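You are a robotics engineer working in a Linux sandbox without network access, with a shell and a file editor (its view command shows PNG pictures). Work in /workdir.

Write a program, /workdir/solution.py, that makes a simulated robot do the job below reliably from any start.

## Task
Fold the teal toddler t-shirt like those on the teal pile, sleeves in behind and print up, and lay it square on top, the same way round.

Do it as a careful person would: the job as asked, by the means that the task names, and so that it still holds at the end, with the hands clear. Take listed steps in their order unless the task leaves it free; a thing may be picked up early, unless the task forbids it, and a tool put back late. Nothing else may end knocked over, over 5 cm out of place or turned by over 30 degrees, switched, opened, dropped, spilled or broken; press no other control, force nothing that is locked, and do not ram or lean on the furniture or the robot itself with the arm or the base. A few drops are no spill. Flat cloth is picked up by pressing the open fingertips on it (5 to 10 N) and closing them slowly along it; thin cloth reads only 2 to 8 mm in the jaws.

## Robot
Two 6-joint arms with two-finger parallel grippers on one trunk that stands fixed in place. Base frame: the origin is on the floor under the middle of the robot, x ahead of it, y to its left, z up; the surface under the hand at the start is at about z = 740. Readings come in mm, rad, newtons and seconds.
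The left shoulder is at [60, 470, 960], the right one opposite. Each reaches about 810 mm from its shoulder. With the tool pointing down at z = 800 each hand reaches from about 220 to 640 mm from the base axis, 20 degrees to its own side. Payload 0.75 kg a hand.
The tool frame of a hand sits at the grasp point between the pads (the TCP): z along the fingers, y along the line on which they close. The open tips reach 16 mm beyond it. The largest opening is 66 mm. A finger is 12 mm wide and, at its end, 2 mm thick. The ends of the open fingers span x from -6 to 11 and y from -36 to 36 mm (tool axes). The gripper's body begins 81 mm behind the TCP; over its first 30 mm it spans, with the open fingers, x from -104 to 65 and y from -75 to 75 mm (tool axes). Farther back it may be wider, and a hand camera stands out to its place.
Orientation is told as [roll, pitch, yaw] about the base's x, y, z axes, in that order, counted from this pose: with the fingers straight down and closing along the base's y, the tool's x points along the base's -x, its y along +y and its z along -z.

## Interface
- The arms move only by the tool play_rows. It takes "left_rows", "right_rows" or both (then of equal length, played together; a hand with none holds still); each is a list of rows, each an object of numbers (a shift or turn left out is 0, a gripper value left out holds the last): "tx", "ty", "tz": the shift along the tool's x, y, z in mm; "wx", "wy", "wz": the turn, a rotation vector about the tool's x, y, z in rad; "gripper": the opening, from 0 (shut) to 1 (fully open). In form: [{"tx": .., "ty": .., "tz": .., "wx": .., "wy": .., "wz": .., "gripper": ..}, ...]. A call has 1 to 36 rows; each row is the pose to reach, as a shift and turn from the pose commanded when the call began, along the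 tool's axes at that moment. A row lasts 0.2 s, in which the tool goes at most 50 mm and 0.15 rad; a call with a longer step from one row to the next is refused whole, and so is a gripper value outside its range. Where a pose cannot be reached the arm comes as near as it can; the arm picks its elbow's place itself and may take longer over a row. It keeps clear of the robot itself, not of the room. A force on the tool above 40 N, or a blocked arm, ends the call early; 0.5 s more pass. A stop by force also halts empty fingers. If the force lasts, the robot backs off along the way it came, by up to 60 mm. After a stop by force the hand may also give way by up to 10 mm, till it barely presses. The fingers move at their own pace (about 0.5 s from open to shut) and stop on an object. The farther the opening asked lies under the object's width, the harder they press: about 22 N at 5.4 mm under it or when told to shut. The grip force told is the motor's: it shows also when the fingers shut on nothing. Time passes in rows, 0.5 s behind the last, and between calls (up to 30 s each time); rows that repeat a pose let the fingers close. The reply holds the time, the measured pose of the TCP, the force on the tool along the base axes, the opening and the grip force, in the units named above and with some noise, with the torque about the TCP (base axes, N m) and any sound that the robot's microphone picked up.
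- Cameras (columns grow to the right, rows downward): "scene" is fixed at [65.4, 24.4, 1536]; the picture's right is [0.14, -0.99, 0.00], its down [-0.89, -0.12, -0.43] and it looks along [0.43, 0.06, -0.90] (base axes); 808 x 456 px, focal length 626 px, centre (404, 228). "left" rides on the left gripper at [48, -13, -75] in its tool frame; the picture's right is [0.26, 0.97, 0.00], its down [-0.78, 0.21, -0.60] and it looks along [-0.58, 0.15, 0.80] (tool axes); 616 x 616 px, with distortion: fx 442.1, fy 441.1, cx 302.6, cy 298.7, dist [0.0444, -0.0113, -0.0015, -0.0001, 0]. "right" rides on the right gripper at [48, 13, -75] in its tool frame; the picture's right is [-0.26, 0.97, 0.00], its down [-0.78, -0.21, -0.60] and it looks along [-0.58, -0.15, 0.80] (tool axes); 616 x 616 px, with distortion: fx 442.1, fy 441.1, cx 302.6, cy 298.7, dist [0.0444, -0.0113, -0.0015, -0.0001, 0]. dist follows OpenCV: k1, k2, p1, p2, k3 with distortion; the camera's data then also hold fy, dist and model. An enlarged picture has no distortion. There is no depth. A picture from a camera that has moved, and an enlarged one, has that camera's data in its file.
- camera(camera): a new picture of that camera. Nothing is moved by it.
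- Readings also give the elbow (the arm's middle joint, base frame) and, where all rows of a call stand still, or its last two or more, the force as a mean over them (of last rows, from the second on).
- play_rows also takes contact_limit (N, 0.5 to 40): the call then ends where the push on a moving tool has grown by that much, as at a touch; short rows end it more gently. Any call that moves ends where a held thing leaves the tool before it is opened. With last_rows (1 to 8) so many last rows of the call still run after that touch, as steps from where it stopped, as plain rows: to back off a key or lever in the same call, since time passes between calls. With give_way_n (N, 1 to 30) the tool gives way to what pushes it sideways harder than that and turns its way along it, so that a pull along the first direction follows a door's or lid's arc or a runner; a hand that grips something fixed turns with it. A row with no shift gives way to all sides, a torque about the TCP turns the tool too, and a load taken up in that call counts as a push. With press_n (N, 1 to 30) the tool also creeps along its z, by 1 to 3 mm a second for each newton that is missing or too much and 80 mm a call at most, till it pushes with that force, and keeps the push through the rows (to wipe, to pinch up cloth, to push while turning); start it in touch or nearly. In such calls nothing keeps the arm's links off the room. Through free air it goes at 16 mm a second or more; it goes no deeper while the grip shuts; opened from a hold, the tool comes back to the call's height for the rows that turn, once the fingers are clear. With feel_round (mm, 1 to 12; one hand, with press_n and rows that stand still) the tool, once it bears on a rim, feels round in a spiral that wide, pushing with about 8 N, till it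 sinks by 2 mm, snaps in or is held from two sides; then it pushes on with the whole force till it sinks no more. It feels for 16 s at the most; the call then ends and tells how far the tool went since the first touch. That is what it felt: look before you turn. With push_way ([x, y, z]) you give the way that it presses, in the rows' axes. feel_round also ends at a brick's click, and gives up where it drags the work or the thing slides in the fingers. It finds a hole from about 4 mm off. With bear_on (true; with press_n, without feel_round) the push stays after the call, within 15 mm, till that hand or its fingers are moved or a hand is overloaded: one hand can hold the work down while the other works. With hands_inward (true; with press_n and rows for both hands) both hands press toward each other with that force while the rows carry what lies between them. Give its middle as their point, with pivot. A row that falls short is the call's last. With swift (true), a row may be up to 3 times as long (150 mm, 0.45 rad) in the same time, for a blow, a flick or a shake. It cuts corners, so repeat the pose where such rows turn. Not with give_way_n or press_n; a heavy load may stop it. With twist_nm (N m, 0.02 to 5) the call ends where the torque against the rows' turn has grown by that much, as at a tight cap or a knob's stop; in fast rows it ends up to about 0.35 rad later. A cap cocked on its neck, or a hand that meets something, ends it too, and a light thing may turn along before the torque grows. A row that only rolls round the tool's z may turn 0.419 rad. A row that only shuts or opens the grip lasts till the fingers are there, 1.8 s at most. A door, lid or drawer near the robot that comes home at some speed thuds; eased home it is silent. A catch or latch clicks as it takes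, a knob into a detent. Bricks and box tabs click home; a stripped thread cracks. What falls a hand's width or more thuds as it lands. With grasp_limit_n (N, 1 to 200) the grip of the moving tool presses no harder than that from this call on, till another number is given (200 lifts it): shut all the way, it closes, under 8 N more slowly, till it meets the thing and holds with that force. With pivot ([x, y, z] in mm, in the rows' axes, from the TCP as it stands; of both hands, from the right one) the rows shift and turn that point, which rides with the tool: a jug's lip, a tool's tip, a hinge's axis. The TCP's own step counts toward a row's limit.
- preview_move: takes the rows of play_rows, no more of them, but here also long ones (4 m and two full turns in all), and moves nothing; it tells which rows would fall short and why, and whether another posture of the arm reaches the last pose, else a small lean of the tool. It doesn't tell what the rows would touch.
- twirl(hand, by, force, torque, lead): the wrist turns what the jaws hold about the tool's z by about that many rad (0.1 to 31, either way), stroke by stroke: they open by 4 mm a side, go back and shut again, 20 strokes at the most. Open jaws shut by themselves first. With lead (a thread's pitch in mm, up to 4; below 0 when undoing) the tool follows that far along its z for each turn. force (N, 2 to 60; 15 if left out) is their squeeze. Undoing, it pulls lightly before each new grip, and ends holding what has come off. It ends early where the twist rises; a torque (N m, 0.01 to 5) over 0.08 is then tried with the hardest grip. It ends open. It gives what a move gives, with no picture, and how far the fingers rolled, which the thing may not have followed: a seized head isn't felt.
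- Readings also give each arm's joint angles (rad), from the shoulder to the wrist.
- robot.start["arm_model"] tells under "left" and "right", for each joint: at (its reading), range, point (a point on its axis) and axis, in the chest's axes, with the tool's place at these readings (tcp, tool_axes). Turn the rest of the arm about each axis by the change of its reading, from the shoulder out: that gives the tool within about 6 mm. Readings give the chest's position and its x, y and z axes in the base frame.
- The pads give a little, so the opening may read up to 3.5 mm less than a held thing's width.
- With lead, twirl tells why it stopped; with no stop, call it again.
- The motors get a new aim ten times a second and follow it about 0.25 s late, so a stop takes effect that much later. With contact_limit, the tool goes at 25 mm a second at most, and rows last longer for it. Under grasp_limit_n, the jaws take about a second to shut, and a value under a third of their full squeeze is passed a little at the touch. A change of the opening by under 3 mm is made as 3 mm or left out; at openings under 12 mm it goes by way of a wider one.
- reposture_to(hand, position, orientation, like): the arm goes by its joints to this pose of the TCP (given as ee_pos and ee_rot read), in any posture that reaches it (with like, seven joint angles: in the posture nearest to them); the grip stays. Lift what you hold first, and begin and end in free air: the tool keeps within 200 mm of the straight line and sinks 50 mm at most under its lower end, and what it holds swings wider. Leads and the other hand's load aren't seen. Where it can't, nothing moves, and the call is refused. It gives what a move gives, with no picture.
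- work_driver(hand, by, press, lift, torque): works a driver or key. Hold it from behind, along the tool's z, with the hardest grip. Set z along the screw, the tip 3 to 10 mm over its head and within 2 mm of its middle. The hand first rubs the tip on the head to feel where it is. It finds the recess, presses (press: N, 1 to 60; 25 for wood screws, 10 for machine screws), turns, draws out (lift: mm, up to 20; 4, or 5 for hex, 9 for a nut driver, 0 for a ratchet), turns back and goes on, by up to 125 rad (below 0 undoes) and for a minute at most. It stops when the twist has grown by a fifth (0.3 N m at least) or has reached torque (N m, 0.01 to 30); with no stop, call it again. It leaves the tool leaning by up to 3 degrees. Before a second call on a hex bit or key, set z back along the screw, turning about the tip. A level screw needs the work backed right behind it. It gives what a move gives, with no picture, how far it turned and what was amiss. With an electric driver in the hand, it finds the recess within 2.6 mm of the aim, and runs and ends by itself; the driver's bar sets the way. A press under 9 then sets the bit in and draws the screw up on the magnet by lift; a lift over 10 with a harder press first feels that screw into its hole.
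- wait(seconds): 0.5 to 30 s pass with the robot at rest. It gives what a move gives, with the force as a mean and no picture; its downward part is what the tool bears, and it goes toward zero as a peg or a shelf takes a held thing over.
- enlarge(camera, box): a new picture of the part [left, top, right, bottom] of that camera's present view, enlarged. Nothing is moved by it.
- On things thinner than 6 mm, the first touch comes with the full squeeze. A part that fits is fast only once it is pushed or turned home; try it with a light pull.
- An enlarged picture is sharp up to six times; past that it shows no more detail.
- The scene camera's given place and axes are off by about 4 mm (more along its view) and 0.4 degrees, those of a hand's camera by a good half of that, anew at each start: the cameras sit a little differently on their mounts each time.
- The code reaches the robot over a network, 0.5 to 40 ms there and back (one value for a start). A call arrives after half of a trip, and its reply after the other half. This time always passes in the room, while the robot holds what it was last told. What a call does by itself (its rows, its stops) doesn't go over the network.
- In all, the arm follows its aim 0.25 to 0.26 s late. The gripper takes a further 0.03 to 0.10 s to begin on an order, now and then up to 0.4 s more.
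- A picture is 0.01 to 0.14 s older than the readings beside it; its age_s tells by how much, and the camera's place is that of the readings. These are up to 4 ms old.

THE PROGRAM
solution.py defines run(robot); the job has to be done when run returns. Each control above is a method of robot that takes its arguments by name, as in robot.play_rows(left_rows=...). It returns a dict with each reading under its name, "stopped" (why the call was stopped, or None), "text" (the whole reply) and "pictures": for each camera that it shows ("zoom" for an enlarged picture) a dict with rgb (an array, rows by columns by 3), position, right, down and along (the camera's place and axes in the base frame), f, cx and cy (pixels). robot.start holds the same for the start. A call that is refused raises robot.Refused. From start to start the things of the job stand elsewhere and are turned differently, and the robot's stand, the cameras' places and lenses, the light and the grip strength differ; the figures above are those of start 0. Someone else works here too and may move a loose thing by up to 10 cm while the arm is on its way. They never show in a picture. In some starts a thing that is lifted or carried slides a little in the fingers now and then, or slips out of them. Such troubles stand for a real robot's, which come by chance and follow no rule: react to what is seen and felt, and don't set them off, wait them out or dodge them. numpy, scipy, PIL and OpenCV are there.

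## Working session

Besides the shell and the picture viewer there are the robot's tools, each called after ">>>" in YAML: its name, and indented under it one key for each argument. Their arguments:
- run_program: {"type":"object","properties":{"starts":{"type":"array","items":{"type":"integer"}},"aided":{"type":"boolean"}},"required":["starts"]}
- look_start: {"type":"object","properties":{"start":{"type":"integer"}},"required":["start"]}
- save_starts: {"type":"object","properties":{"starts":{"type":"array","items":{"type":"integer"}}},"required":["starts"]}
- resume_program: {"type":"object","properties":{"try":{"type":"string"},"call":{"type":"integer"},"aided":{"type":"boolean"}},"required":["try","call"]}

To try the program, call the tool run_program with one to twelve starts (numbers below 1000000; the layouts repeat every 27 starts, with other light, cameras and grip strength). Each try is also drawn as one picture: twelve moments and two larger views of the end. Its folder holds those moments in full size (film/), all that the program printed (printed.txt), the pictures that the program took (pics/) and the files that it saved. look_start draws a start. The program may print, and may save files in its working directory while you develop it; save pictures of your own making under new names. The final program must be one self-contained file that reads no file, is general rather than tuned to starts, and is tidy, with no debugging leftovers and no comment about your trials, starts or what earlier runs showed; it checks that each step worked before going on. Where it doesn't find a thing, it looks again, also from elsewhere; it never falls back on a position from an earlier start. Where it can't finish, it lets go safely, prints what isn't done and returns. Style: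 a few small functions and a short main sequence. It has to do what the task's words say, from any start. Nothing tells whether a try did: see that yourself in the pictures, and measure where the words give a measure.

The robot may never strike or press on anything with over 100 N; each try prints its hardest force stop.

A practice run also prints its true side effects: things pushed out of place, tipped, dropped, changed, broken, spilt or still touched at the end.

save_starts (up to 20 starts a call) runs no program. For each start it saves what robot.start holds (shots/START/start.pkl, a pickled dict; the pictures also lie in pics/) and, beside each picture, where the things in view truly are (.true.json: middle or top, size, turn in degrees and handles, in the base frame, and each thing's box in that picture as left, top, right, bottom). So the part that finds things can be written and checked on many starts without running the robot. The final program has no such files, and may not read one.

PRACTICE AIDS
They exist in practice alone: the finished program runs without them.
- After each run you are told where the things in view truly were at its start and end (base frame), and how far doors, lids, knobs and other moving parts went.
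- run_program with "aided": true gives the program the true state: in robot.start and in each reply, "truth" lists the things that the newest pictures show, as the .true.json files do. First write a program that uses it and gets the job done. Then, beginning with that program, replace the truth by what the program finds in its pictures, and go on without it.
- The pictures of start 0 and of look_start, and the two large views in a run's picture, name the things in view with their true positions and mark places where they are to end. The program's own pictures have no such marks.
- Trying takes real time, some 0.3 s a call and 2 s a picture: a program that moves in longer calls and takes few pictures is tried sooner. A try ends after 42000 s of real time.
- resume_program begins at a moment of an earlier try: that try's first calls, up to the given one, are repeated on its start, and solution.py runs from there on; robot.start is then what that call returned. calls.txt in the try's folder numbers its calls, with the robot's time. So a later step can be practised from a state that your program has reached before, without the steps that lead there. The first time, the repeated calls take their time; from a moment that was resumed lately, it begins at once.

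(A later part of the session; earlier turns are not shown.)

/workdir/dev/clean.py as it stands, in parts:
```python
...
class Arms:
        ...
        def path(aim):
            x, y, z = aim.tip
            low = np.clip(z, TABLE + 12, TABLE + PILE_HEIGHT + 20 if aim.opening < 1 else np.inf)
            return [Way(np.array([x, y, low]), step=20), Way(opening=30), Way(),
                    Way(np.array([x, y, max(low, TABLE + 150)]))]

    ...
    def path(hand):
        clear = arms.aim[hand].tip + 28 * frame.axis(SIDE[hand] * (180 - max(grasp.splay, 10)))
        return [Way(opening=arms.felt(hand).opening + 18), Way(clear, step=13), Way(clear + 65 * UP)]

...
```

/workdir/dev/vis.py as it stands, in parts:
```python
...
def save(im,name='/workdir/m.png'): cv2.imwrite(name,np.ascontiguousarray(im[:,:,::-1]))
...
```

View /workdir/m.png

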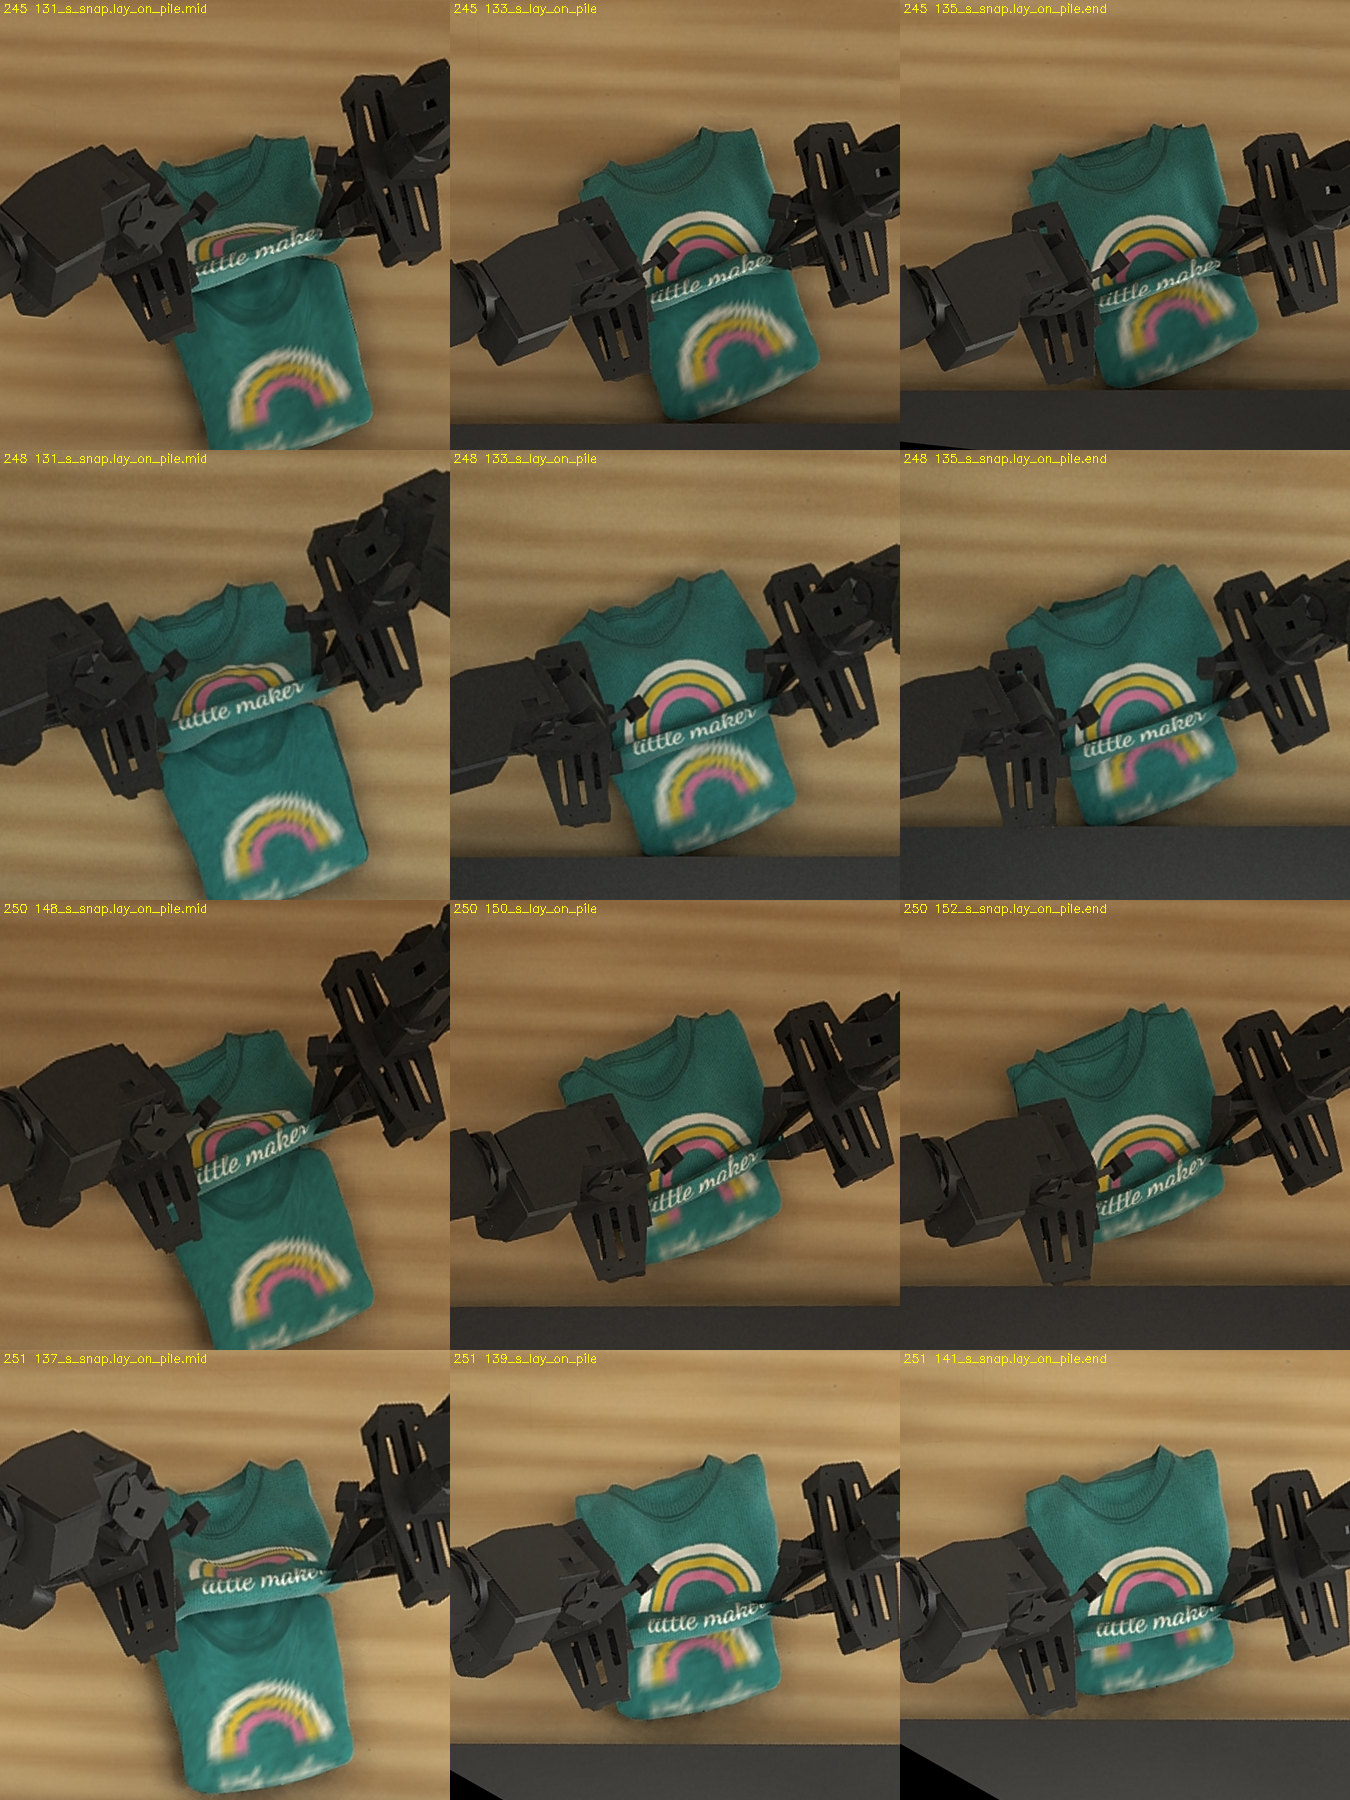

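```bash
cd /workdir; for s in 245 246 247 249 251 253; do echo == $s; grep -E 'put_back.push|find pile with' runs/035_start$s/log.txt | cut -c1-170; done; for s in 243 252; do grep -E 'find folded|TROUBLE' runs/035_start$s/log.txt | cut -c1-150; done; grep -E 'top ' runs/035_*/log.txt
```

```text
== 245
   find pile with the shirt on it [0.91 0.98] exp [341. -61.] 16 -> [313. -71.] 13.7 size [207. 180.]
   find pile with the shirt on it [0.61 1.  ] exp [341. -61.] 16 -> [321. -62.] 15.4 size [199. 186.]
#146 t=216.3 put_back.push.push_pile L [285  53 750] e=[ 4 -1  7] F=[ 0 -1  5] g=66.0/0  
#147 t=221.8 put_back.push.push_pile L [322 -55 890] e=[0 0 2] F=[-12  25  -4] g=66.0/0  
   find pile with the shirt on it [0.7  0.99] exp [ 358. -175.] 15 -> [ 354. -171.] 17.2 size [200. 183.]
#152 t=233.5 put_back.push.push_pile R [314 -58 750] e=[2 4 8] F=[2 3 4] g=66.0/0  
#153 t=240.2 put_back.push.push_pile R [ 388 -250  890] e=[-2  1 -7] F=[ 2  2 -5] g=66.0/0  
   find pile with the shirt on it [0.66 0.98] exp [ 422. -370.] 14 -> [ 407. -371.] 9.6 size [201. 183.]
== 246
   find pile with the shirt on it [0.89 0.99] exp [309. -28.] 1 -> [302. -28.] 0.8 size [189. 204.]
   find pile with the shirt on it [0.66 0.94] exp [309. -28.] 1 -> [315. -41.] -0.1 size [182. 182.]
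#146 t=221.2 put_back.push.push_pile L [318  79 750] e=[ 2 -5  9] F=[ 3 -3  5] g=64.0/0  
#147 t=227.7 put_back.push.push_pile L [305 -51 890] e=[-1  0  5] F=[-13  26  -5] g=64.0/0  
   find pile with the shirt on it [0.67 0.95] exp [ 321. -175.] 8 -> [ 317. -199.] 11.8 size [193. 180.]
#152 t=239.3 put_back.push.push_pile R [316 -76 750] e=[ 2  5 15] F=[-2  1 15] g=65.5/0  
TROUBLE put_back.push.push_pile stopped in row 19 (right hand): the force on the tool passed its limit at 45 N (the readings are from after the stop); the commanded pose 
#153 t=243.5 put_back.push.push_pile R [ 305 -419  890] e=[  28   90 -126] F=[-4 -5  0] g=65.9/0 stopped in row 19 (right hand): the force on the tool passed its limit at
   find pile with the shirt on it None exp [ 317. -199.] 12 -> None
   find pile with the shirt on it [0.9  0.97] exp [ 430. -400.] 0 -> [ 359. -445.] 21.9 size [173. 173.]
   find pile with the shirt on it [0.73 0.96] exp [ 359. -445.] 22 -> [ 354. -441.] 22.0 size [169. 165.]
   find pile with the shirt on it [0.74 0.96] exp [ 354. -441.] 22 -> [ 358. -440.] 25.5 size [177. 172.]
#165 t=260.5 put_back.push.push_pile R [ 347 -313  750] e=[4 6 6] F=[2 2 6] g=65.9/0  
#166 t=265.6 put_back.push.push_pile R [ 323 -409  890] e=[-2  5  1] F=[-9 -1 -2] g=65.9/0  
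   find pile with the shirt on it [0.72 0.86] exp [ 350. -539.] 31 -> None
   find pile with the shirt on it [0.65 0.93] exp [ 430. -400.] 0 -> [ 352. -566.] 34.2 size [183. 187.]
   find pile with the shirt on it [0.67 0.79] exp [ 352. -566.] 34 -> None
== 247
   find pile with the shirt on it [1. 1.] exp [329. -39.] 11 -> [333. -31.] 11.3 size [186. 189.]
   find pile with the shirt on it [0.64 0.99] exp [329. -39.] 11 -> [329. -25.] 6.1 size [191. 184.]
#164 t=244.3 put_back.push.push_pile L [316  94 750] e=[ 5 -3  8] F=[ 3 -2  4] g=64.0/0  
#165 t=250.6 put_back.push.push_pile L [337 -50 890] e=[1 2 5] F=[-14  26  -5] g=64.0/0  
   find pile with the shirt on it [0.62 0.99] exp [ 340. -175.] 1 -> [ 337. -161.] -3.4 size [191. 191.]
#170 t=262.4 put_back.push.push_pile R [330 -40 750] e=[5 3 9] F=[3 5 4] g=63.7/0  
#171 t=270.2 put_back.push.push_pile R [ 359 -298  890] e=[-2  0 -4] F=[ 6  4 -4] g=63.7/0  
   find pile with the shirt on it [0.66 1.  ] exp [ 358. -423.] -7 -> [ 345. -422.] -14.5 size [190. 186.]
== 249
   find pile with the shirt on it [0.89 1.  ] exp [320. -55.] 23 -> [297. -64.] 24.1 size [205. 182.]
   find pile with the shirt on it [0.61 1.  ] exp [320. -55.] 23 -> [301. -71.] 21.2 size [202. 188.]
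#147 t=232.4 put_back.push.push_pile L [257  41 750] e=[ 3 -5 12] F=[ 0 -2  5] g=65.5/0  
#148 t=237.7 put_back.push.push_pile L [295 -59 890] e=[ 0 -1  6] F=[-10  23  -3] g=65.5/0  
   find pile with the shirt on it [0.68 0.98] exp [ 342. -175.] 22 -> [ 342. -171.] 20.2 size [201. 179.]
#153 t=249.2 put_back.push.push_pile R [301 -58 750] e=[ 5  1 13] F=[ -5 -10  14] g=64.4/2  
#154 t=256.3 put_back.push.push_pile R [ 386 -296  890] e=[-2  1 -1] F=[-8 -4 -4] g=66.1/0  
   find pile with the shirt on it [0.76 0.99] exp [ 436. -410.] 24 -> [ 476. -389.] 49.9 size [193. 170.]
#158 t=263.1 put_back.push.push_pile R [ 564 -294  750] e=[4 2 7] F=[6 2 4] g=66.1/0  
#159 t=267.4 put_back.push.push_pile R [ 546 -376  890] e=[ -1   2 -13] F=[19  4 -1] g=66.1/0  
   find pile with the shirt on it [0.69 0.98] exp [ 421. -425.] 24 -> [ 419. -425.] 21.9 size [187. 174.]
== 251
   find pile with the shirt on it [0.99 1.  ] exp [353. -37.] 11 -> [340. -36.] 7.5 size [206. 189.]
   find pile with the shirt on it [0.62 0.98] exp [353. -37.] 11 -> [335. -40.] 5.8 size [197. 185.]
#150 t=226.7 put_back.push.push_pile L [322  79 750] e=[ 3 -4  7] F=[ 2 -2  4] g=63.8/0  
#151 t=233.0 put_back.push.push_pile L [339 -50 890] e=[ 1 -1  3] F=[-13  22  -2] g=63.8/0  
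   find pile with the shirt on it [0.7  0.99] exp [ 348. -175.] 4 -> [ 344. -178.] 8.1 size [199. 190.]
#156 t=244.2 put_back.push.push_pile R [324 -60 750] e=[ 4  5 12] F=[ 0  1 10] g=65.7/0  
#157 t=251.1 put_back.push.push_pile R [ 363 -246  890] e=[-1  1 -6] F=[ 4  3 -4] g=65.9/0  
   find pile with the shirt on it [0.76 0.95] exp [ 367. -371.] 0 -> [ 380. -372.] 7.8 size [200. 181.]
== 253
   find pile with the shirt on it [0.98 1.  ] exp [334. -52.] 23 -> [327. -60.] 20.3 size [190. 184.]
   find pile with the shirt on it [0.67 1.  ] exp [334. -52.] 23 -> [323. -60.] 18.5 size [182. 189.]
#153 t=228.0 put_back.push.push_pile L [283  53 750] e=[ 4 -2  9] F=[ 0 -2  4] g=66.0/0  
#154 t=234.1 put_back.push.push_pile L [324 -56 890] e=[ 1 -1  4] F=[-12  22  -3] g=66.0/0  
   find pile with the shirt on it [0.68 0.97] exp [ 363. -175.] 17 -> [ 366. -163.] 17.9 size [191. 183.]
#159 t=245.1 put_back.push.push_pile R [328 -49 750] e=[ 1  2 15] F=[ -6 -10  15] g=66.0/0  
#160 t=251.9 put_back.push.push_pile R [ 398 -253  890] e=[-4 -1 -8] F=[-2  0 -5] g=65.7/0  
   find pile with the shirt on it [0.58 0.98] exp [ 432. -374.] 15 -> [ 486. -324.] 37.4 size [188. 192.]
#164 t=258.0 put_back.push.push_pile R [ 572 -223  750] e=[0 4 4] F=[6 2 2] g=65.7/0  
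#165 t=262.7 put_back.push.push_pile R [ 539 -327  890] e=[ -3   0 -15] F=[18  5 -2] g=65.7/0  
   find pile with the shirt on it [0.69 0.93] exp [ 417. -389.] 15 -> [ 419. -403.] 26.4 size [187. 177.]
   find folded shirt [0.98 0.98] exp [402.  -5.] -178 -> [416.  -4.] -175.2 size [191. 191.]
   find folded shirt [0.71 0.99] exp [416.  -4.] -175 -> [416.  -7.] -177.0 size [190. 192.]
   find folded shirt [0.99 0.96] exp [455.  -8.] -265 -> [451.   0.] -261.6 size [192. 191.]
   find folded shirt [0.72 0.96] exp [451.   0.] -262 -> [442.  -9.] -276.4 size [204. 198.]
TROUBLE turn_round.turn_round.slide.check_unmoved the folded shirt has been moved
   find folded shirt [0.99 0.99] exp [402.  -5.] -178 -> [446.   4.] -171.1 size [221. 182.]
   find folded shirt [0.74 0.99] exp [446.   4.] -171 -> [448.  -3.] -171.6 size [220. 170.]
   find folded shirt [1.   0.99] exp [470.  -4.] -263 -> [463.   0.] -261.0 size [215. 182.]
   find folded shirt [0.71 1.  ] exp [463.   0.] -261 -> [463.  -3.] -261.3 size [208. 182.]
   find folded shirt [0.99 0.99] exp [493. -11.] -355 -> [494.  -6.] -350.6 size [219. 181.]
   find folded shirt [0.99 0.99] exp [494.  -6.] -351 -> [494.  -6.] -350.7 size [220. 180.]
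   find folded shirt [0.72 0.98] exp [494.  -6.] -351 -> [494.  -8.] -351.1 size [219. 182.]
   find folded shirt [0.99 0.99] exp [583.  -3.] 5 -> [576.  -2.] 6.9 size [214. 183.]
   find folded shirt [0.99 0.99] exp [576.  -2.] 7 -> [576.  -2.] 6.8 size [214. 183.]
   find folded shirt [0.79 0.98] exp [576.  -2.] 7 -> [577.  -4.] 7.5 size [215. 181.]
TROUBLE check_square it sticks out over the pile's edge
   find folded shirt [1. 1.] exp [399. -20.] 180 -> [399. -15.] 184.4 size [190. 196.]
   find folded shirt [0.74 1.  ] exp [399. -15.] 184 -> [396. -23.] 174.8 size [200. 181.]
TROUBLE turn_round.turn_round.slide.check_unmoved the folded shirt has been moved
   find folded shirt [1. 1.] exp [399. -20.] 180 -> [399. -15.] 184.3 size [190. 196.]
   find folded shirt [0.75 1.  ] exp [399. -15.] 184 -> [396. -24.] 174.3 size [200. 180.]
TROUBLE turn_round.turn_round.slide.check_unmoved the folded shirt has been moved
   find folded shirt [1. 1.] exp [399. -20.] 180 -> [399. -15.] 184.3 size [190. 196.]
   find folded shirt [0.73 0.99] exp [399. -15.] 184 -> [396. -32.] 172.9 size [202. 165.]
TROUBLE turn_round.turn_round.slide.check_unmoved the folded shirt has been moved
runs/035_start243/log.txt:   top [63. 20.]
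runs/035_start245/log.txt:   top [38. -2.]
runs/035_start246/log.txt:   top [ 27. -13.]
runs/035_start247/log.txt:   top [25. -4.]
runs/035_start248/log.txt:   top [33. -6.]
runs/035_start249/log.txt:   top [ 36. -10.]
runs/035_start250/log.txt:   top [25. -7.]
runs/035_start251/log.txt:   top [ 30. -15.]
runs/035_start253/log.txt:   top [23. -3.]
```

```bash
cd /workdir; grep -B12 -A12 -m1 'TROUBLE bring.see' runs/035_start254/log.txt | cut -c1-230; grep -B14 -A14 -m1 'TROUBLE' runs/035_start247/log.txt | cut -c1-200; python3 - <<'E'
import sys; sys.path.insert(0,'/workdir/dev')
from vis import *
import glob
ims=[]
for s,pat in (244,'*s_bring.see'),(254,'*s_lay_on_pile.see'):
    f=sorted(glob.glob(f'/workdir/runs/035_start{s}/{pat}.png'))[-1]; ims.append(cv2.imread(f)[:,:,::-1])
save(np.hstack(ims))
E
```

```text
   find folded shirt [0.57 1.  ] exp [502. -13.] -347 -> [502. -13.] -347.2 size [204. 190.]
#105 t=162.8 bring.slide L [483  47 775] e=[3 1 7] F=[2 0 4] g=50.6/0 R [481 -81 775] e=[3 1 8] F=[3 2 4] g=49.3/0  
#106 pic scene bring.slide.check_unmoved teal t:[491.0, -15.0, 752.0],None c=[[565.0, 37.0, 749.0], [578.0, -19.0, 750.0]] n=[588.0, 7.0, 752.0] folded:[451.0, -383.0, 750.0],-99.0 folded:[446.0, -387.0, 770.0],-96.0
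   find folded shirt None exp [502. -13.] -347 -> None
#107 t=165.0 bring.slide L [484  53 729] e=[ 6 -8 21] F=[ 3 -1 14] g=49.7/0 R [485 -86 729] e=[ 2  8 23] F=[-14  -9  17] g=49.9/1  
#108 t=168.1 bring.slide L [559  72 830] e=[ -6   3 -26] F=[ 0  0 -6] g=49.7/0 R [562 -56 830] e=[ -2   0 -10] F=[-11  -7  -4] g=49.3/0  
#110 pic scene bring.see teal t:[565.0, 13.0, 752.0],None c=[[635.0, 66.0, 749.0], [650.0, 17.0, 752.0]] n=[659.0, 41.0, 755.0] folded:[446.0, -387.0, 770.0],-96.0 folded:[451.0, -383.0, 750.0],-99.0
   motif 112
   find folded shirt [0.35 0.99] exp [580.  13.] 15 -> None
#112 pic scene bring.see teal t:[565.0, 13.0, 752.0],None c=[[635.0, 66.0, 749.0], [650.0, 17.0, 752.0]] n=[659.0, 41.0, 755.0] folded:[446.0, -387.0, 770.0],-96.0 folded:[451.0, -383.0, 750.0],-99.0
   motif 111
   find folded shirt [0.35 0.99] exp [580.  13.] 15 -> None
TROUBLE bring.see.look_down a place is out of reach
#113 t=175.0 bring.see.look_down L [ 560    8 1040] e=[-6 19  4] F=[-3  2  2] g=64.1/0  left hand out of reach, approached as far as the arm can: row 11 (row 11: the arm is stretched; short by 21.0 mm and 0.052 rad)
#114 t=176.7 let_go L [ 554   27 1044] e=[ -3  -3 -36] F=[ 1 -2 -6] g=30.1/0 R [ 340 -400  950] e=[ 2  1 -3] F=[ 8  2 -1] g=30.4/0  
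#116 pic scene bring.see teal t:[565.0, 13.0, 752.0],None c=[[635.0, 66.0, 749.0], [650.0, 17.0, 752.0]] n=[659.0, 41.0, 755.0] folded:[446.0, -387.0, 770.0],-96.0 folded:[451.0, -383.0, 750.0],-99.0
   find folded shirt None exp [502. -13.] -347 -> None
#118 pic scene bring.see teal t:[565.0, 13.0, 752.0],None c=[[635.0, 66.0, 749.0], [650.0, 17.0, 752.0]] n=[659.0, 41.0, 755.0] folded:[446.0, -387.0, 770.0],-96.0 folded:[451.0, -383.0, 750.0],-99.0
   find folded shirt None exp [502. -13.] -347 -> None
#119 t=183.5 bring.see.look_down R [ 482  -17 1040] e=[  4  -1 -11] F=[14 12  5] g=66.1/0  
#120 pic right bring.see.look_down
   motif 931
   find folded shirt [0.55 1.  ] exp [502. -13.] -347 -> [555.  25.] -347.8 size [199. 181.]
#122 t=190.8 bring.slide L [537  85 775] e=[-5  1 -4] F=[-8  5  3] g=51.1/0 R [534 -43 775] e=[3 0 2] F=[10  5  2] g=48.4/0  
#123 pic scene bring.slide.check_unmoved teal t:[565.0, 13.0, 752.0],None c=[[635.0, 66.0, 749.0], [650.0, 17.0, 752.0]] n=[659.0, 41.0, 755.0] folded:[451.0, -383.0, 750.0],-99.0 folded:[446.0, -387.0, 770.0],-96.0
   edge -2.1
   edge 0.8
#72 t=108.4 fold_in_half.pinch L [582  77 762] e=[ 0 -1  5] F=[-12   9   4] g=40.5/0 R [579 -71 762] e=[-1 -3  5] F=[-13  -8   4] g=39.4/0  
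#73 pic scene fold_in_half.pinch.check_unmoved teal t:[425.0, 11.0, 748.0],None c=[[233.0, -17.0, 752.0], [245.0, 40.0, 759.0]] n=[602.0, 13.0, 742.0] folded:[363.0, -425.0, 750.0],-95.0 folded:[357.0
   find shirt with both sleeves in [0.89 1.  ] exp [504.   2.] 0 -> [504.   2.] -0.1 size [389. 171.]
#74 pic left fold_in_half.pinch
   edge 10.5
   edge 2.4
#75 pic right fold_in_half.pinch
   edge -6.8
   edge 1.0
#76 t=110.6 fold_in_half.pinch L [579  94 727] e=[ 2 -6 15] F=[-4  3  8] g=40.2/0 R [576 -67 727] e=[ 6  4 22] F=[-14 -11  14] g=39.7/0  
#77 t=111.5 fold_in_half.pinch.press_lightly L [579  94 723] e=[ 2 -6 19] F=[-17  10  15] g=40.2/0  
#78 t=113.3 fold_in_half.pinch L [564  80 723] e=[16  0 19] F=[18 -6  9] g=5.4/5 R [561 -53 727] e=[17 -1 23] F=[18  8 11] g=6.8/5  
TROUBLE fold_in_half.carry.carry stopped in row 8 (right hand): the held thing left the tool; the commanded pose is now the measured one
#81 t=116.0 fold_in_half.carry.carry L [503  78 890] e=[ 38   4 -89] F=[-5  2  0] g=5.1/4 R [502 -55 890] e=[ 36  -6 -91] F=[-6 -5 -1] g=0.0/18 stopped in row 8 (right hand): the held thing left the t
#82 t=117.9 let_go L [541  82 890] e=[ -4   3 -21] F=[-3  2 -6] g=30.0/0 R [538 -61 890] e=[ -3  -3 -21] F=[ 0  0 -6] g=30.0/0  
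#84 pic scene fold_in_half.see teal t:[436.0, 17.0, 747.0],None c=[[248.0, -21.0, 752.0], [259.0, 32.0, 759.0]] n=[610.0, 32.0, 742.0] folded:[357.0, -430.0, 770.0],-92.0 folded:[363.0, -425.0, 750.0]
   find shirt with both sleeves in [1. 1.] exp [504.   2.] 0 -> [513.  12.] 3.6 size [383. 171.]
   edge 0.8
   edge -2.4
   edge -6.4
   edge 2.6
#85 t=123.7 fold_in_half.pinch L [577  93 762] e=[0 3 7] F=[-17  11   3] g=40.0/0 R [592 -53 762] e=[ 2 -2  9] F=[-21 -14   4] g=38.9/0  
#86 pic scene fold_in_half.pinch.check_unmoved teal t:[436.0, 17.0, 747.0],None c=[[248.0, -21.0, 752.0], [259.0, 32.0, 759.0]] n=[610.0, 32.0, 742.0] folded:[363.0, -425.0, 750.0],-95.0 folded:[357.0
   find shirt with both sleeves in [0.9 1. ] exp [513.  12.] 4 -> [513.  11.] 3.3 size [383. 172.]
#87 pic left fold_in_half.pinch
   edge 10.5
   edge 0.7
```

View /workdir/m.png

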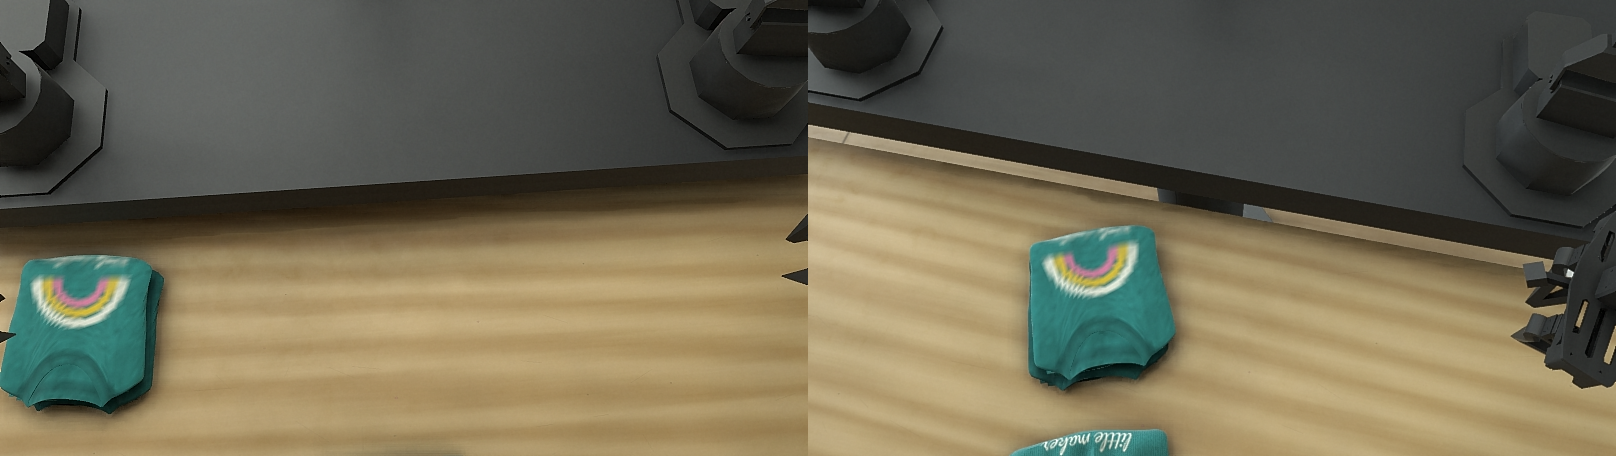

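```bash
cd /workdir && sed -n 1,420p src/main.py
```

```text
"""Fold the teal t-shirt and lay it square on the teal pile.

The shirt lies on its front. Each side is folded in by its hem corner and its
sleeve, the shoulders are laid on the hem, and the bundle is turned round on the
table. It takes two hands to carry and only one reaches the pile, so the pile is
slid over, the shirt is drawn onto it, and the pile is slid back.

Lengths are in mm and angles in degrees. On a garment, u points from the hem to
the collar and v to the left of that.
"""
from collections import namedtuple
from contextlib import suppress

import cv2
import numpy as np
from scipy.optimize import least_squares
from scipy.spatial.transform import Rotation

TABLE = 740.0
UP = np.array([0.0, 0.0, 1.0])
SIDE = {"left": 1, "right": -1}


class Trouble(Exception):
    """A step did not go as it should."""


# ---------------------------------------------------------------- geometry

def heading(yaw):
    return np.array([np.cos(np.radians(yaw)), np.sin(np.radians(yaw)), 0.0])


def bearing(direction):
    return np.degrees(np.arctan2(direction[1], direction[0]))


def wrap(angle):
    return (angle + 180) % 360 - 180


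def blend(a, b, share):
    return a + share * (b - a)


class Frame:
    """A place and a direction on the table."""

    def __init__(self, place, yaw):
        self.place, self.yaw = np.array(place[:2], float), float(yaw)

    def axis(self, angle=0):
        return heading(self.yaw + angle)

    def at(self, u, v, height=0):
        return np.append(self.place, TABLE + height) + u * self.axis() + v * self.axis(90)

    def moved(self, u, v, turn=0):
        return Frame(self.at(u, v), wrap(self.yaw + turn))

    def local(self, points):
        return (np.asarray(points)[..., :2] - self.place) @ np.array([self.axis(), self.axis(90)])[:, :2].T

    def toward(self, other, share):
        return Frame(blend(self.place, other.place, share), self.yaw + share * wrap(other.yaw - self.yaw))

    def close_to(self, other, distance, angle):
        return np.linalg.norm(self.place - other.place) < distance and abs(wrap(self.yaw - other.yaw)) < angle


# ---------------------------------------------------------------- shapes

Shape = namedtuple("Shape", "name outline heights stretch printed", defaults=(False,))
Found = namedtuple("Found", "shape frame scale agreement rim")
Rim = namedtuple("Rim", "points normals")

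PILE_HEIGHT = 41
HEM, NECK = -287, 98
OPEN_SIDE = [(HEM, 150), (-54, 150), (-70, 188), (10, 238), (21, 229), (68, 142)]
CORNER_IN = [(HEM + 6, 76), (-140, 97), (-72, 117), (-84, 153), (-22, 216), (-10, 214), (54, 139)]
SIDE_IN = [(HEM + 6, 76), (-190, 90), (88, 89)]
COLLAR = [(101, 62), (112, 50), (102, 32), (NECK, 12)]


def garment(left, right):
    return np.array(left + COLLAR + [(u, -v) for u, v in reversed(right + COLLAR)], float)


def rectangle(u, v, corner):
    quarter = np.array([(u - corner, v), (u, v - corner)], float)
    return np.vstack([quarter, quarter[::-1] * (1, -1), -quarter, quarter[::-1] * (-1, 1)])


def middle_of(shape, frame):
    return frame.at(*(shape.outline.max(0) + shape.outline.min(0)) / 2)


FLAT = Shape("open shirt", garment(OPEN_SIDE, OPEN_SIDE), (2, 3), (0.01, 0.01))
NARROWING = [Shape("half-folded shirt", garment(*sides), (2, 4), (0.01, 0.01))
             for sides in [(CORNER_IN, OPEN_SIDE), (SIDE_IN, OPEN_SIDE), (SIDE_IN, CORNER_IN)]]
STRIP = Shape("shirt with both sleeves in", garment(SIDE_IN, SIDE_IN), (3, 6), (0.03, 0.08))
BUNDLE = Shape("folded shirt", garment(*[[(-92, 90), SIDE_IN[-1]]] * 2), (4, 12), (0.08, 0.08), printed=True)
PILE = Shape("pile", rectangle(93, 86, 10), (8, 34), (0.03, 0.03), printed=True)
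FULL_PILE = Shape("pile with the shirt on it", rectangle(99, 92, 8), (8, 48), (0.05, 0.05), printed=True)


# ---------------------------------------------------------------- seeing

def project(picture, points):
    offset = points - picture["position"]
    depth = np.maximum(offset @ picture["along"], 1e-3)
    x, y = offset @ picture["right"] / depth, offset @ picture["down"] / depth
    k1, k2, p1, p2, k3 = picture.get("dist", np.zeros(5))
    r = np.minimum(x * x + y * y, 2.5)
    radial = 1 + k1 * r + k2 * r ** 2 + k3 * r ** 3
    x, y = x * radial + 2 * p1 * x * y + p2 * (r + 2 * x * x), y * radial + p1 * (r + 2 * y * y) + 2 * p2 * x * y
    return picture["cx"] + picture["f"] * x, picture["cy"] + picture.get("fy", picture["f"]) * y


class Plan:
    """A picture laid flat around a place: where it shows cloth, bare table and anything light."""

    def __init__(self, picture, place, radius, heights, step):
        self.camera, self.heights, self.step = np.array(picture["position"]), heights, step
        span = np.arange(-radius, radius + step, step)
        self.grid = np.stack(np.meshgrid(place[0] + span, place[1] + span, TABLE + np.mean(heights),
                                         indexing="ij"), -1)[:, :, 0]
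        column, row = (np.clip(c - 0.5, -9, 9999).astype(np.float32) for c in project(picture, self.grid))
        smooth = cv2.GaussianBlur(picture["rgb"].astype(np.float32), (0, 0), 1.0)
        red, green, blue = cv2.remap(smooth, column, row, cv2.INTER_LINEAR).transpose(2, 0, 1)
        teal = self.sift((green - red) / (green + red + 8) > 0.10, cv2.MORPH_OPEN, 3)
        blobs = cv2.findContours(self.sift(teal, cv2.MORPH_CLOSE, 6), cv2.RETR_EXTERNAL, cv2.CHAIN_APPROX_NONE)[0]
        self.cloth = cv2.drawContours(np.zeros(teal.shape, np.uint8), blobs, -1, 1, -1) > 0
        self.light = (teal == 0) & (red > (np.median(green[teal > 0]) if teal.any() else 255))
        wood = ((red - blue) / (red + blue + 8) > 0.13) & (red > 0.4 * np.percentile(smooth[..., 0], 90))
        self.bare = self.sift(wood & (self.sift(self.cloth, cv2.MORPH_CLOSE, 30) == 0), cv2.MORPH_OPEN, 3) > 0

    def sift(self, mask, operation, size):
        width = int(size / self.step / 2 + 0.5) * 2 + 1
        return cv2.morphologyEx(mask.astype(np.uint8), operation, np.ones((width, width), np.uint8))

    def rim(self):
        """Where cloth borders on bare table. The camera sees the foot of near edges and the top of far ones."""
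        cloth = self.cloth.astype(np.uint8)
        cells = np.argwhere(cloth > cv2.erode(cloth, cv2.getStructuringElement(cv2.MORPH_CROSS, (3, 3))))
        slope = np.stack(np.gradient(cv2.GaussianBlur(cloth.astype(np.float32), (0, 0), 3 / self.step)), -1)
        normals = -slope[tuple(cells.T)]
        normals /= np.linalg.norm(normals, axis=1, keepdims=True) + 1e-9
        beyond = np.rint(cells + normals * np.array([5, 10])[:, None, None] / self.step).astype(int)
        real = self.bare[tuple(np.clip(beyond, 0, len(cloth) - 1).T)].any(1)
        points, normals = self.grid[tuple(cells[real].T)], normals[real]
        near = ((points - self.camera)[:, :2] * normals).sum(1) < 0
        return Rim(self.raised(points, np.where(near, *self.heights)) + normals * self.step / 2, normals)

    def raised(self, points, height):
        """Where things that show at these points of the plan are, if they lie at this height."""
        rays = points - self.camera
        return (self.camera + rays * ((TABLE + height - self.camera[2]) / rays[:, 2])[:, None])[:, :2]

    def motif(self, frame):
        """The (u, v) of the print on a folded shirt that lies in this frame."""
        points = frame.local(self.raised(self.grid[self.light], self.heights[1] + 8))
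        return points[(abs(points) < 65).all(1)]

    def search(self, outline, yaws, place, reach):
        """The frame in which the outline best parts cloth from table."""
        votes = (self.cloth.astype(np.float32) - self.bare)[::2, ::2]
        grid, step = self.grid[::2, ::2, :2], 2 * self.step
        allowed = np.linalg.norm(grid - place, axis=-1) < reach
        middle = (outline.max(0) + outline.min(0)) / 2
        half = int(np.linalg.norm(outline - middle, axis=1).max() / step) + 8
        best = None
        for yaw in yaws:
            corners = Frame((0, 0), -yaw).local(outline - middle)[:, ::-1] / step + half
            inside = cv2.fillPoly(np.zeros((2 * half + 1,) * 2, np.float32), [np.rint(corners).astype(np.int32)], 1)
            stencil = cv2.dilate(inside, np.ones((11, 11))) * -1 + inside * 2
            score = np.where(allowed, cv2.filter2D(votes, -1, stencil, borderType=cv2.BORDER_CONSTANT), -np.inf)
            cell = np.unravel_index(score.argmax(), score.shape)
            if best is None or score[cell] > best[0]:
                best = score[cell], Frame(Frame(grid[cell], yaw).at(*-middle), yaw)
        return best[1]

    def match(self, frame, outline):
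        """The shares of a band along the outline that are seen, and that show cloth within and table without."""
        cells, cloth, bare = self.grid[::3, ::3].reshape(-1, 3), self.cloth[::3, ::3].ravel(), self.bare[::3, ::3].ravel()
        outside = np.min([off_outline(frame.local(self.raised(cells, height)), outline) for height in self.heights], 0)
        band = (abs(outside) > 12) & (abs(outside) < 28)
        seen = band & (cloth | bare)
        return seen.sum() / band.sum(), (seen & (cloth == (outside < 0))).sum() / (seen.sum() + 1)


def off_outline(points, outline):
    """How far each point lies outside the outline."""
    sides = np.roll(outline, -1, 0) - outline
    offsets = points[:, None] - outline
    offsets -= np.clip((offsets * sides).sum(-1) / (sides * sides).sum(-1), 0, 1)[..., None] * sides
    nearest = np.linalg.norm(offsets, axis=-1).argmin(1)
    offsets, sides = offsets[np.arange(len(points)), nearest], sides[nearest]
    return np.linalg.norm(offsets, axis=1) * np.sign(sides[:, 0] * offsets[:, 1] - sides[:, 1] * offsets[:, 0])


def fit(points, shape, rough):
    """The frame and the stretch with which the shape's outline runs through the points."""
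    def cost(guess):
        misfit = off_outline(Frame(guess, guess[2]).local(points), shape.outline * guess[3:])
        return np.r_[np.arcsinh(misfit / 2), 4 * (guess[3:] - 1) / shape.stretch, (guess[:2] - rough.place) / 20]

    best = least_squares(cost, [*rough.place, rough.yaw, 1, 1], x_scale=[1, 1, 0.3, 0.005, 0.005]).x
    return Frame(best, best[2]), best[3:]


def find(picture, shape, expected, reach=130, turn=32):
    """The shape near where it is expected, or None."""
    middle = middle_of(shape, expected)[:2]
    plan = Plan(picture, middle, reach + np.ptp(shape.outline, axis=0).max() * 0.75, shape.heights, 2)
    rough = plan.search(shape.outline, expected.yaw + np.arange(-turn, turn + 1, 4), middle, reach)
    rim = plan.rim()
    points = rim.points[abs(off_outline(rough.local(rim.points), shape.outline)) < 25]
    if len(points) < 90:
        return None
    frame, scale = fit(points, shape, rough)
    seen, agreement = plan.match(frame, shape.outline * scale)
    if seen < 0.28 or agreement < 0.87 or shape.printed and len(plan.motif(frame)) < 150:
        return None
    return Found(shape, frame, scale, agreement, rim)


def edge_offset(rim, point, outward, half_span):
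    """How far beyond the point the cloth's edge with this outward direction runs, or None if it isn't seen."""
    along, across = Frame(point, bearing(outward)).local(rim.points).T
    fits = (rim.normals @ outward[:2] > 0.75) & (abs(across) < half_span) & (abs(along) < 38)
    return np.median(along[fits]) if fits.sum() >= 6 else None


# ---------------------------------------------------------------- moving

Way = namedtuple("Way", "tip axes opening step", defaults=(None, None, None, 45))

SHOULDER = {hand: np.array([60.0, 470.0 * side, 960.0]) for hand, side in SIDE.items()}
STRAIGHT_DOWN = np.diag([-1.0, 1.0, -1.0])
TCP_TO_TIP, WRIST_TO_TIP = 16, 216
FULL_OPENING = 66
MOST_ROWS, MOST_TURN = 36, 0.14


def lean(axes, toward, angle):
    """Lean the hand's body toward a level direction."""
    hinge = np.cross(UP, toward)
    return Rotation.from_rotvec(hinge / np.linalg.norm(hinge) * np.radians(angle)).as_matrix() @ axes


def downward(yaw, forward=0):
    """Fingers down and camera facing along yaw, with the body leaning that way."""
    return lean(Rotation.from_euler("z", yaw, degrees=True).as_matrix() @ STRAIGHT_DOWN, heading(yaw), forward)


def within_reach(hand, tip, axes):
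    """The same axes, leaning toward the shoulder as far as the arm needs to get there."""
    for angle in np.arange(0, 50, 0.5):
        leaning = lean(axes, SHOULDER[hand] - tip, angle)
        wrist = tip - WRIST_TO_TIP * leaning[:, 2] - SHOULDER[hand]
        if np.hypot(np.hypot(*wrist[:2]) - 302, wrist[2] - 46) < 294 or np.hypot(*wrist[:2]) < 302:
            break
    return leaning


def between(a, b, share):
    turn = Rotation.from_matrix(a.axes.T @ b.axes).as_rotvec()
    return Way(blend(a.tip, b.tip, share), a.axes @ Rotation.from_rotvec(share * turn).as_matrix(),
               blend(a.opening, b.opening, share))


def row_count(a, b):
    turn = Rotation.from_matrix(a.axes.T @ b.axes).magnitude()
    return int(np.ceil(max(np.linalg.norm(b.tip - a.tip) / b.step, turn / MOST_TURN, 1)))


def row(start, way):
    shift = (way.tip - start.tip - TCP_TO_TIP * (way.axes - start.axes)[:, 2]) @ start.axes
    turn = Rotation.from_matrix(start.axes.T @ way.axes).as_rotvec()
    numbers = [*shift, *turn, np.clip(way.opening / FULL_OPENING, 0, 1)]
    return dict(zip(["tx", "ty", "tz", "wx", "wy", "wz", "gripper"], map(float, numbers)))


class Arms:
    """Both arms, each steered by the middle of its fingertips."""

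    def __init__(self, robot):
        self.robot, self.reading = robot, robot.start
        self.aim = {hand: self.felt(hand) for hand in SIDE}

    def felt(self, hand):
        axes = Rotation.from_euler("xyz", self.reading[hand + "_ee_rot"]).as_matrix() @ STRAIGHT_DOWN
        return Way(self.reading[hand + "_ee_pos"] + TCP_TO_TIP * axes[:, 2], axes, self.reading[hand + "_finger_gap"])

    def lag(self, hand):
        return self.aim[hand].tip - self.felt(hand).tip

    def pressing(self, hand):
        return self.reading[hand + "_contact_force"][2]

    def picture(self, camera):
        picture = self.robot.camera(camera=camera)["pictures"][camera]
        return {name: np.asarray(value) for name, value in picture.items()}

    def move(self, paths):
        """Take the hands through their waypoints in step. What a waypoint leaves out stays as it was."""
        here, plan = {hand: self.aim[hand] for hand in paths}, []
        for ways in zip(*paths.values()):
            there = {}
            for hand, way in zip(paths, ways):
                way = Way(*(old if new is None else new for old, new in zip(here[hand], way)))
                there[hand] = way._replace(axes=within_reach(hand, way.tip, way.axes))
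            count = max(row_count(here[hand], there[hand]) for hand in paths)
            plan += [{hand: between(here[hand], there[hand], (k + 1) / count) for hand in paths} for k in range(count)]
            here = there
        for first in range(0, len(plan), MOST_ROWS):
            self.play(plan[first:first + MOST_ROWS])

    def play(self, plan):
        self.reading = self.robot.play_rows(**{hand + "_rows": [row(self.aim[hand], ways[hand]) for ways in plan]
                                               for hand in plan[0]})
        self.aim.update(plan[-1])
        if self.reading["stopped"] or "out of reach" in self.reading["text"]:
            self.aim.update({hand: self.felt(hand)._replace(opening=way.opening) for hand, way in plan[-1].items()})
            raise Trouble(self.reading["stopped"] or "a place is out of reach")

    def park(self, hands=SIDE):
        self.move({hand: [Way(np.array([340, 400 * SIDE[hand], 950]), downward(70 * SIDE[hand], 10), 40)]
                   for hand in hands})

    def let_go(self):
        """Set down whatever hangs from the hands, open them and take them out of the way."""
        def path(aim):
            x, y, z = aim.tip
            low = np.clip(z, TABLE + 12, TABLE + PILE_HEIGHT + 20 if aim.opening < 1 else np.inf)
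            return [Way(np.array([x, y, low]), step=20), Way(opening=30), Way(),
                    Way(np.array([x, y, max(low, TABLE + 150)]))]

        for _ in range(3):
            with suppress(Trouble):
                self.move({hand: path(aim) for hand, aim in self.aim.items()})
                return self.park()


# ---------------------------------------------------------------- looking

def look_down(arms, shape, expected, height):
    """A picture of the shape's place from the hand on its side."""
    spot = Frame(middle_of(shape, expected), (expected.yaw + 90) % 180 - 90)
    hand = "left" if spot.place[1] > 0 else "right"
    arms.move({hand: [Way(spot.at(-30, 0, height), downward(spot.yaw, 25), FULL_OPENING), Way()]})
    return arms.picture(hand)


def views(arms, shape, expected):
    """Pictures from above, then with the hands out of the way, then from a hand."""
    yield arms.picture("scene")
    arms.park()
    yield arms.picture("scene")
    picture = look_down(arms, shape, expected, 300)
    arms.park()
    yield picture


def see(arms, shape, expected, reach=130, turn=32, otherwise=None):
    """Find the shape, or the other one if that fits clearly better."""
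    for picture in views(arms, shape, expected):
        found = find(picture, shape, expected, reach, turn)
        other = otherwise and find(picture, otherwise, expected, reach, turn)
        if other and (not found or other.agreement > found.agreement + 0.015):
            return other
        if found:
            return found
    raise Trouble(f"the {shape.name} is not to be seen")


def spot_pile(arms, shape, expected=None):
    """The pile's frame, seen closely by a hand."""
    def closely(frame):
        return find(look_down(arms, shape, frame, 150), shape, frame)

    found = expected and closely(expected)
    for place in (430, -400), (430, -540), (430, -260), (330, -400), (520, -400), (330, -60):
        if not found:
            found = find(look_down(arms, shape, Frame(place, 0), 290), shape, Frame(place, 0), 200, 48)
            found = found and (closely(found.frame) or found)
    if not found:
        raise Trouble(f"the {shape.name} is not to be seen")
    return found.frame


def check_unmoved(arms, before):
    found = find(arms.picture("scene"), before.shape, before.frame)
    if found and not found.frame.close_to(before.frame, 20, 8):
        raise Trouble(f"the {before.shape.name} has been moved")


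def print_top(picture, pile):
    """The (u, v) of the print's top on the full pile, or None if it is hidden."""
    points = Plan(picture, pile.place, 130, FULL_PILE.heights, 2).motif(pile)
    if len(points) < 400:
        return None
    top = np.percentile(points[:, 0], 98)
    return np.array([top, points[points[:, 0] > top - 25, 1].mean()])


# ---------------------------------------------------------------- handling cloth

Mark = namedtuple("Mark", "offset outward half_span")
Hold = namedtuple("Hold", "edge outward marks axes bite")
Grasp = namedtuple("Grasp", "middle offsets errors splay")
Stop = namedtuple("Stop", "middle height swing", defaults=(1,))

OVERHANG = 8
CREEP, TAUT, SPREAD = 18, 4, 6
LIGHT_PRESS = 9.5, 17


def check_held(arms, hands, least):
```

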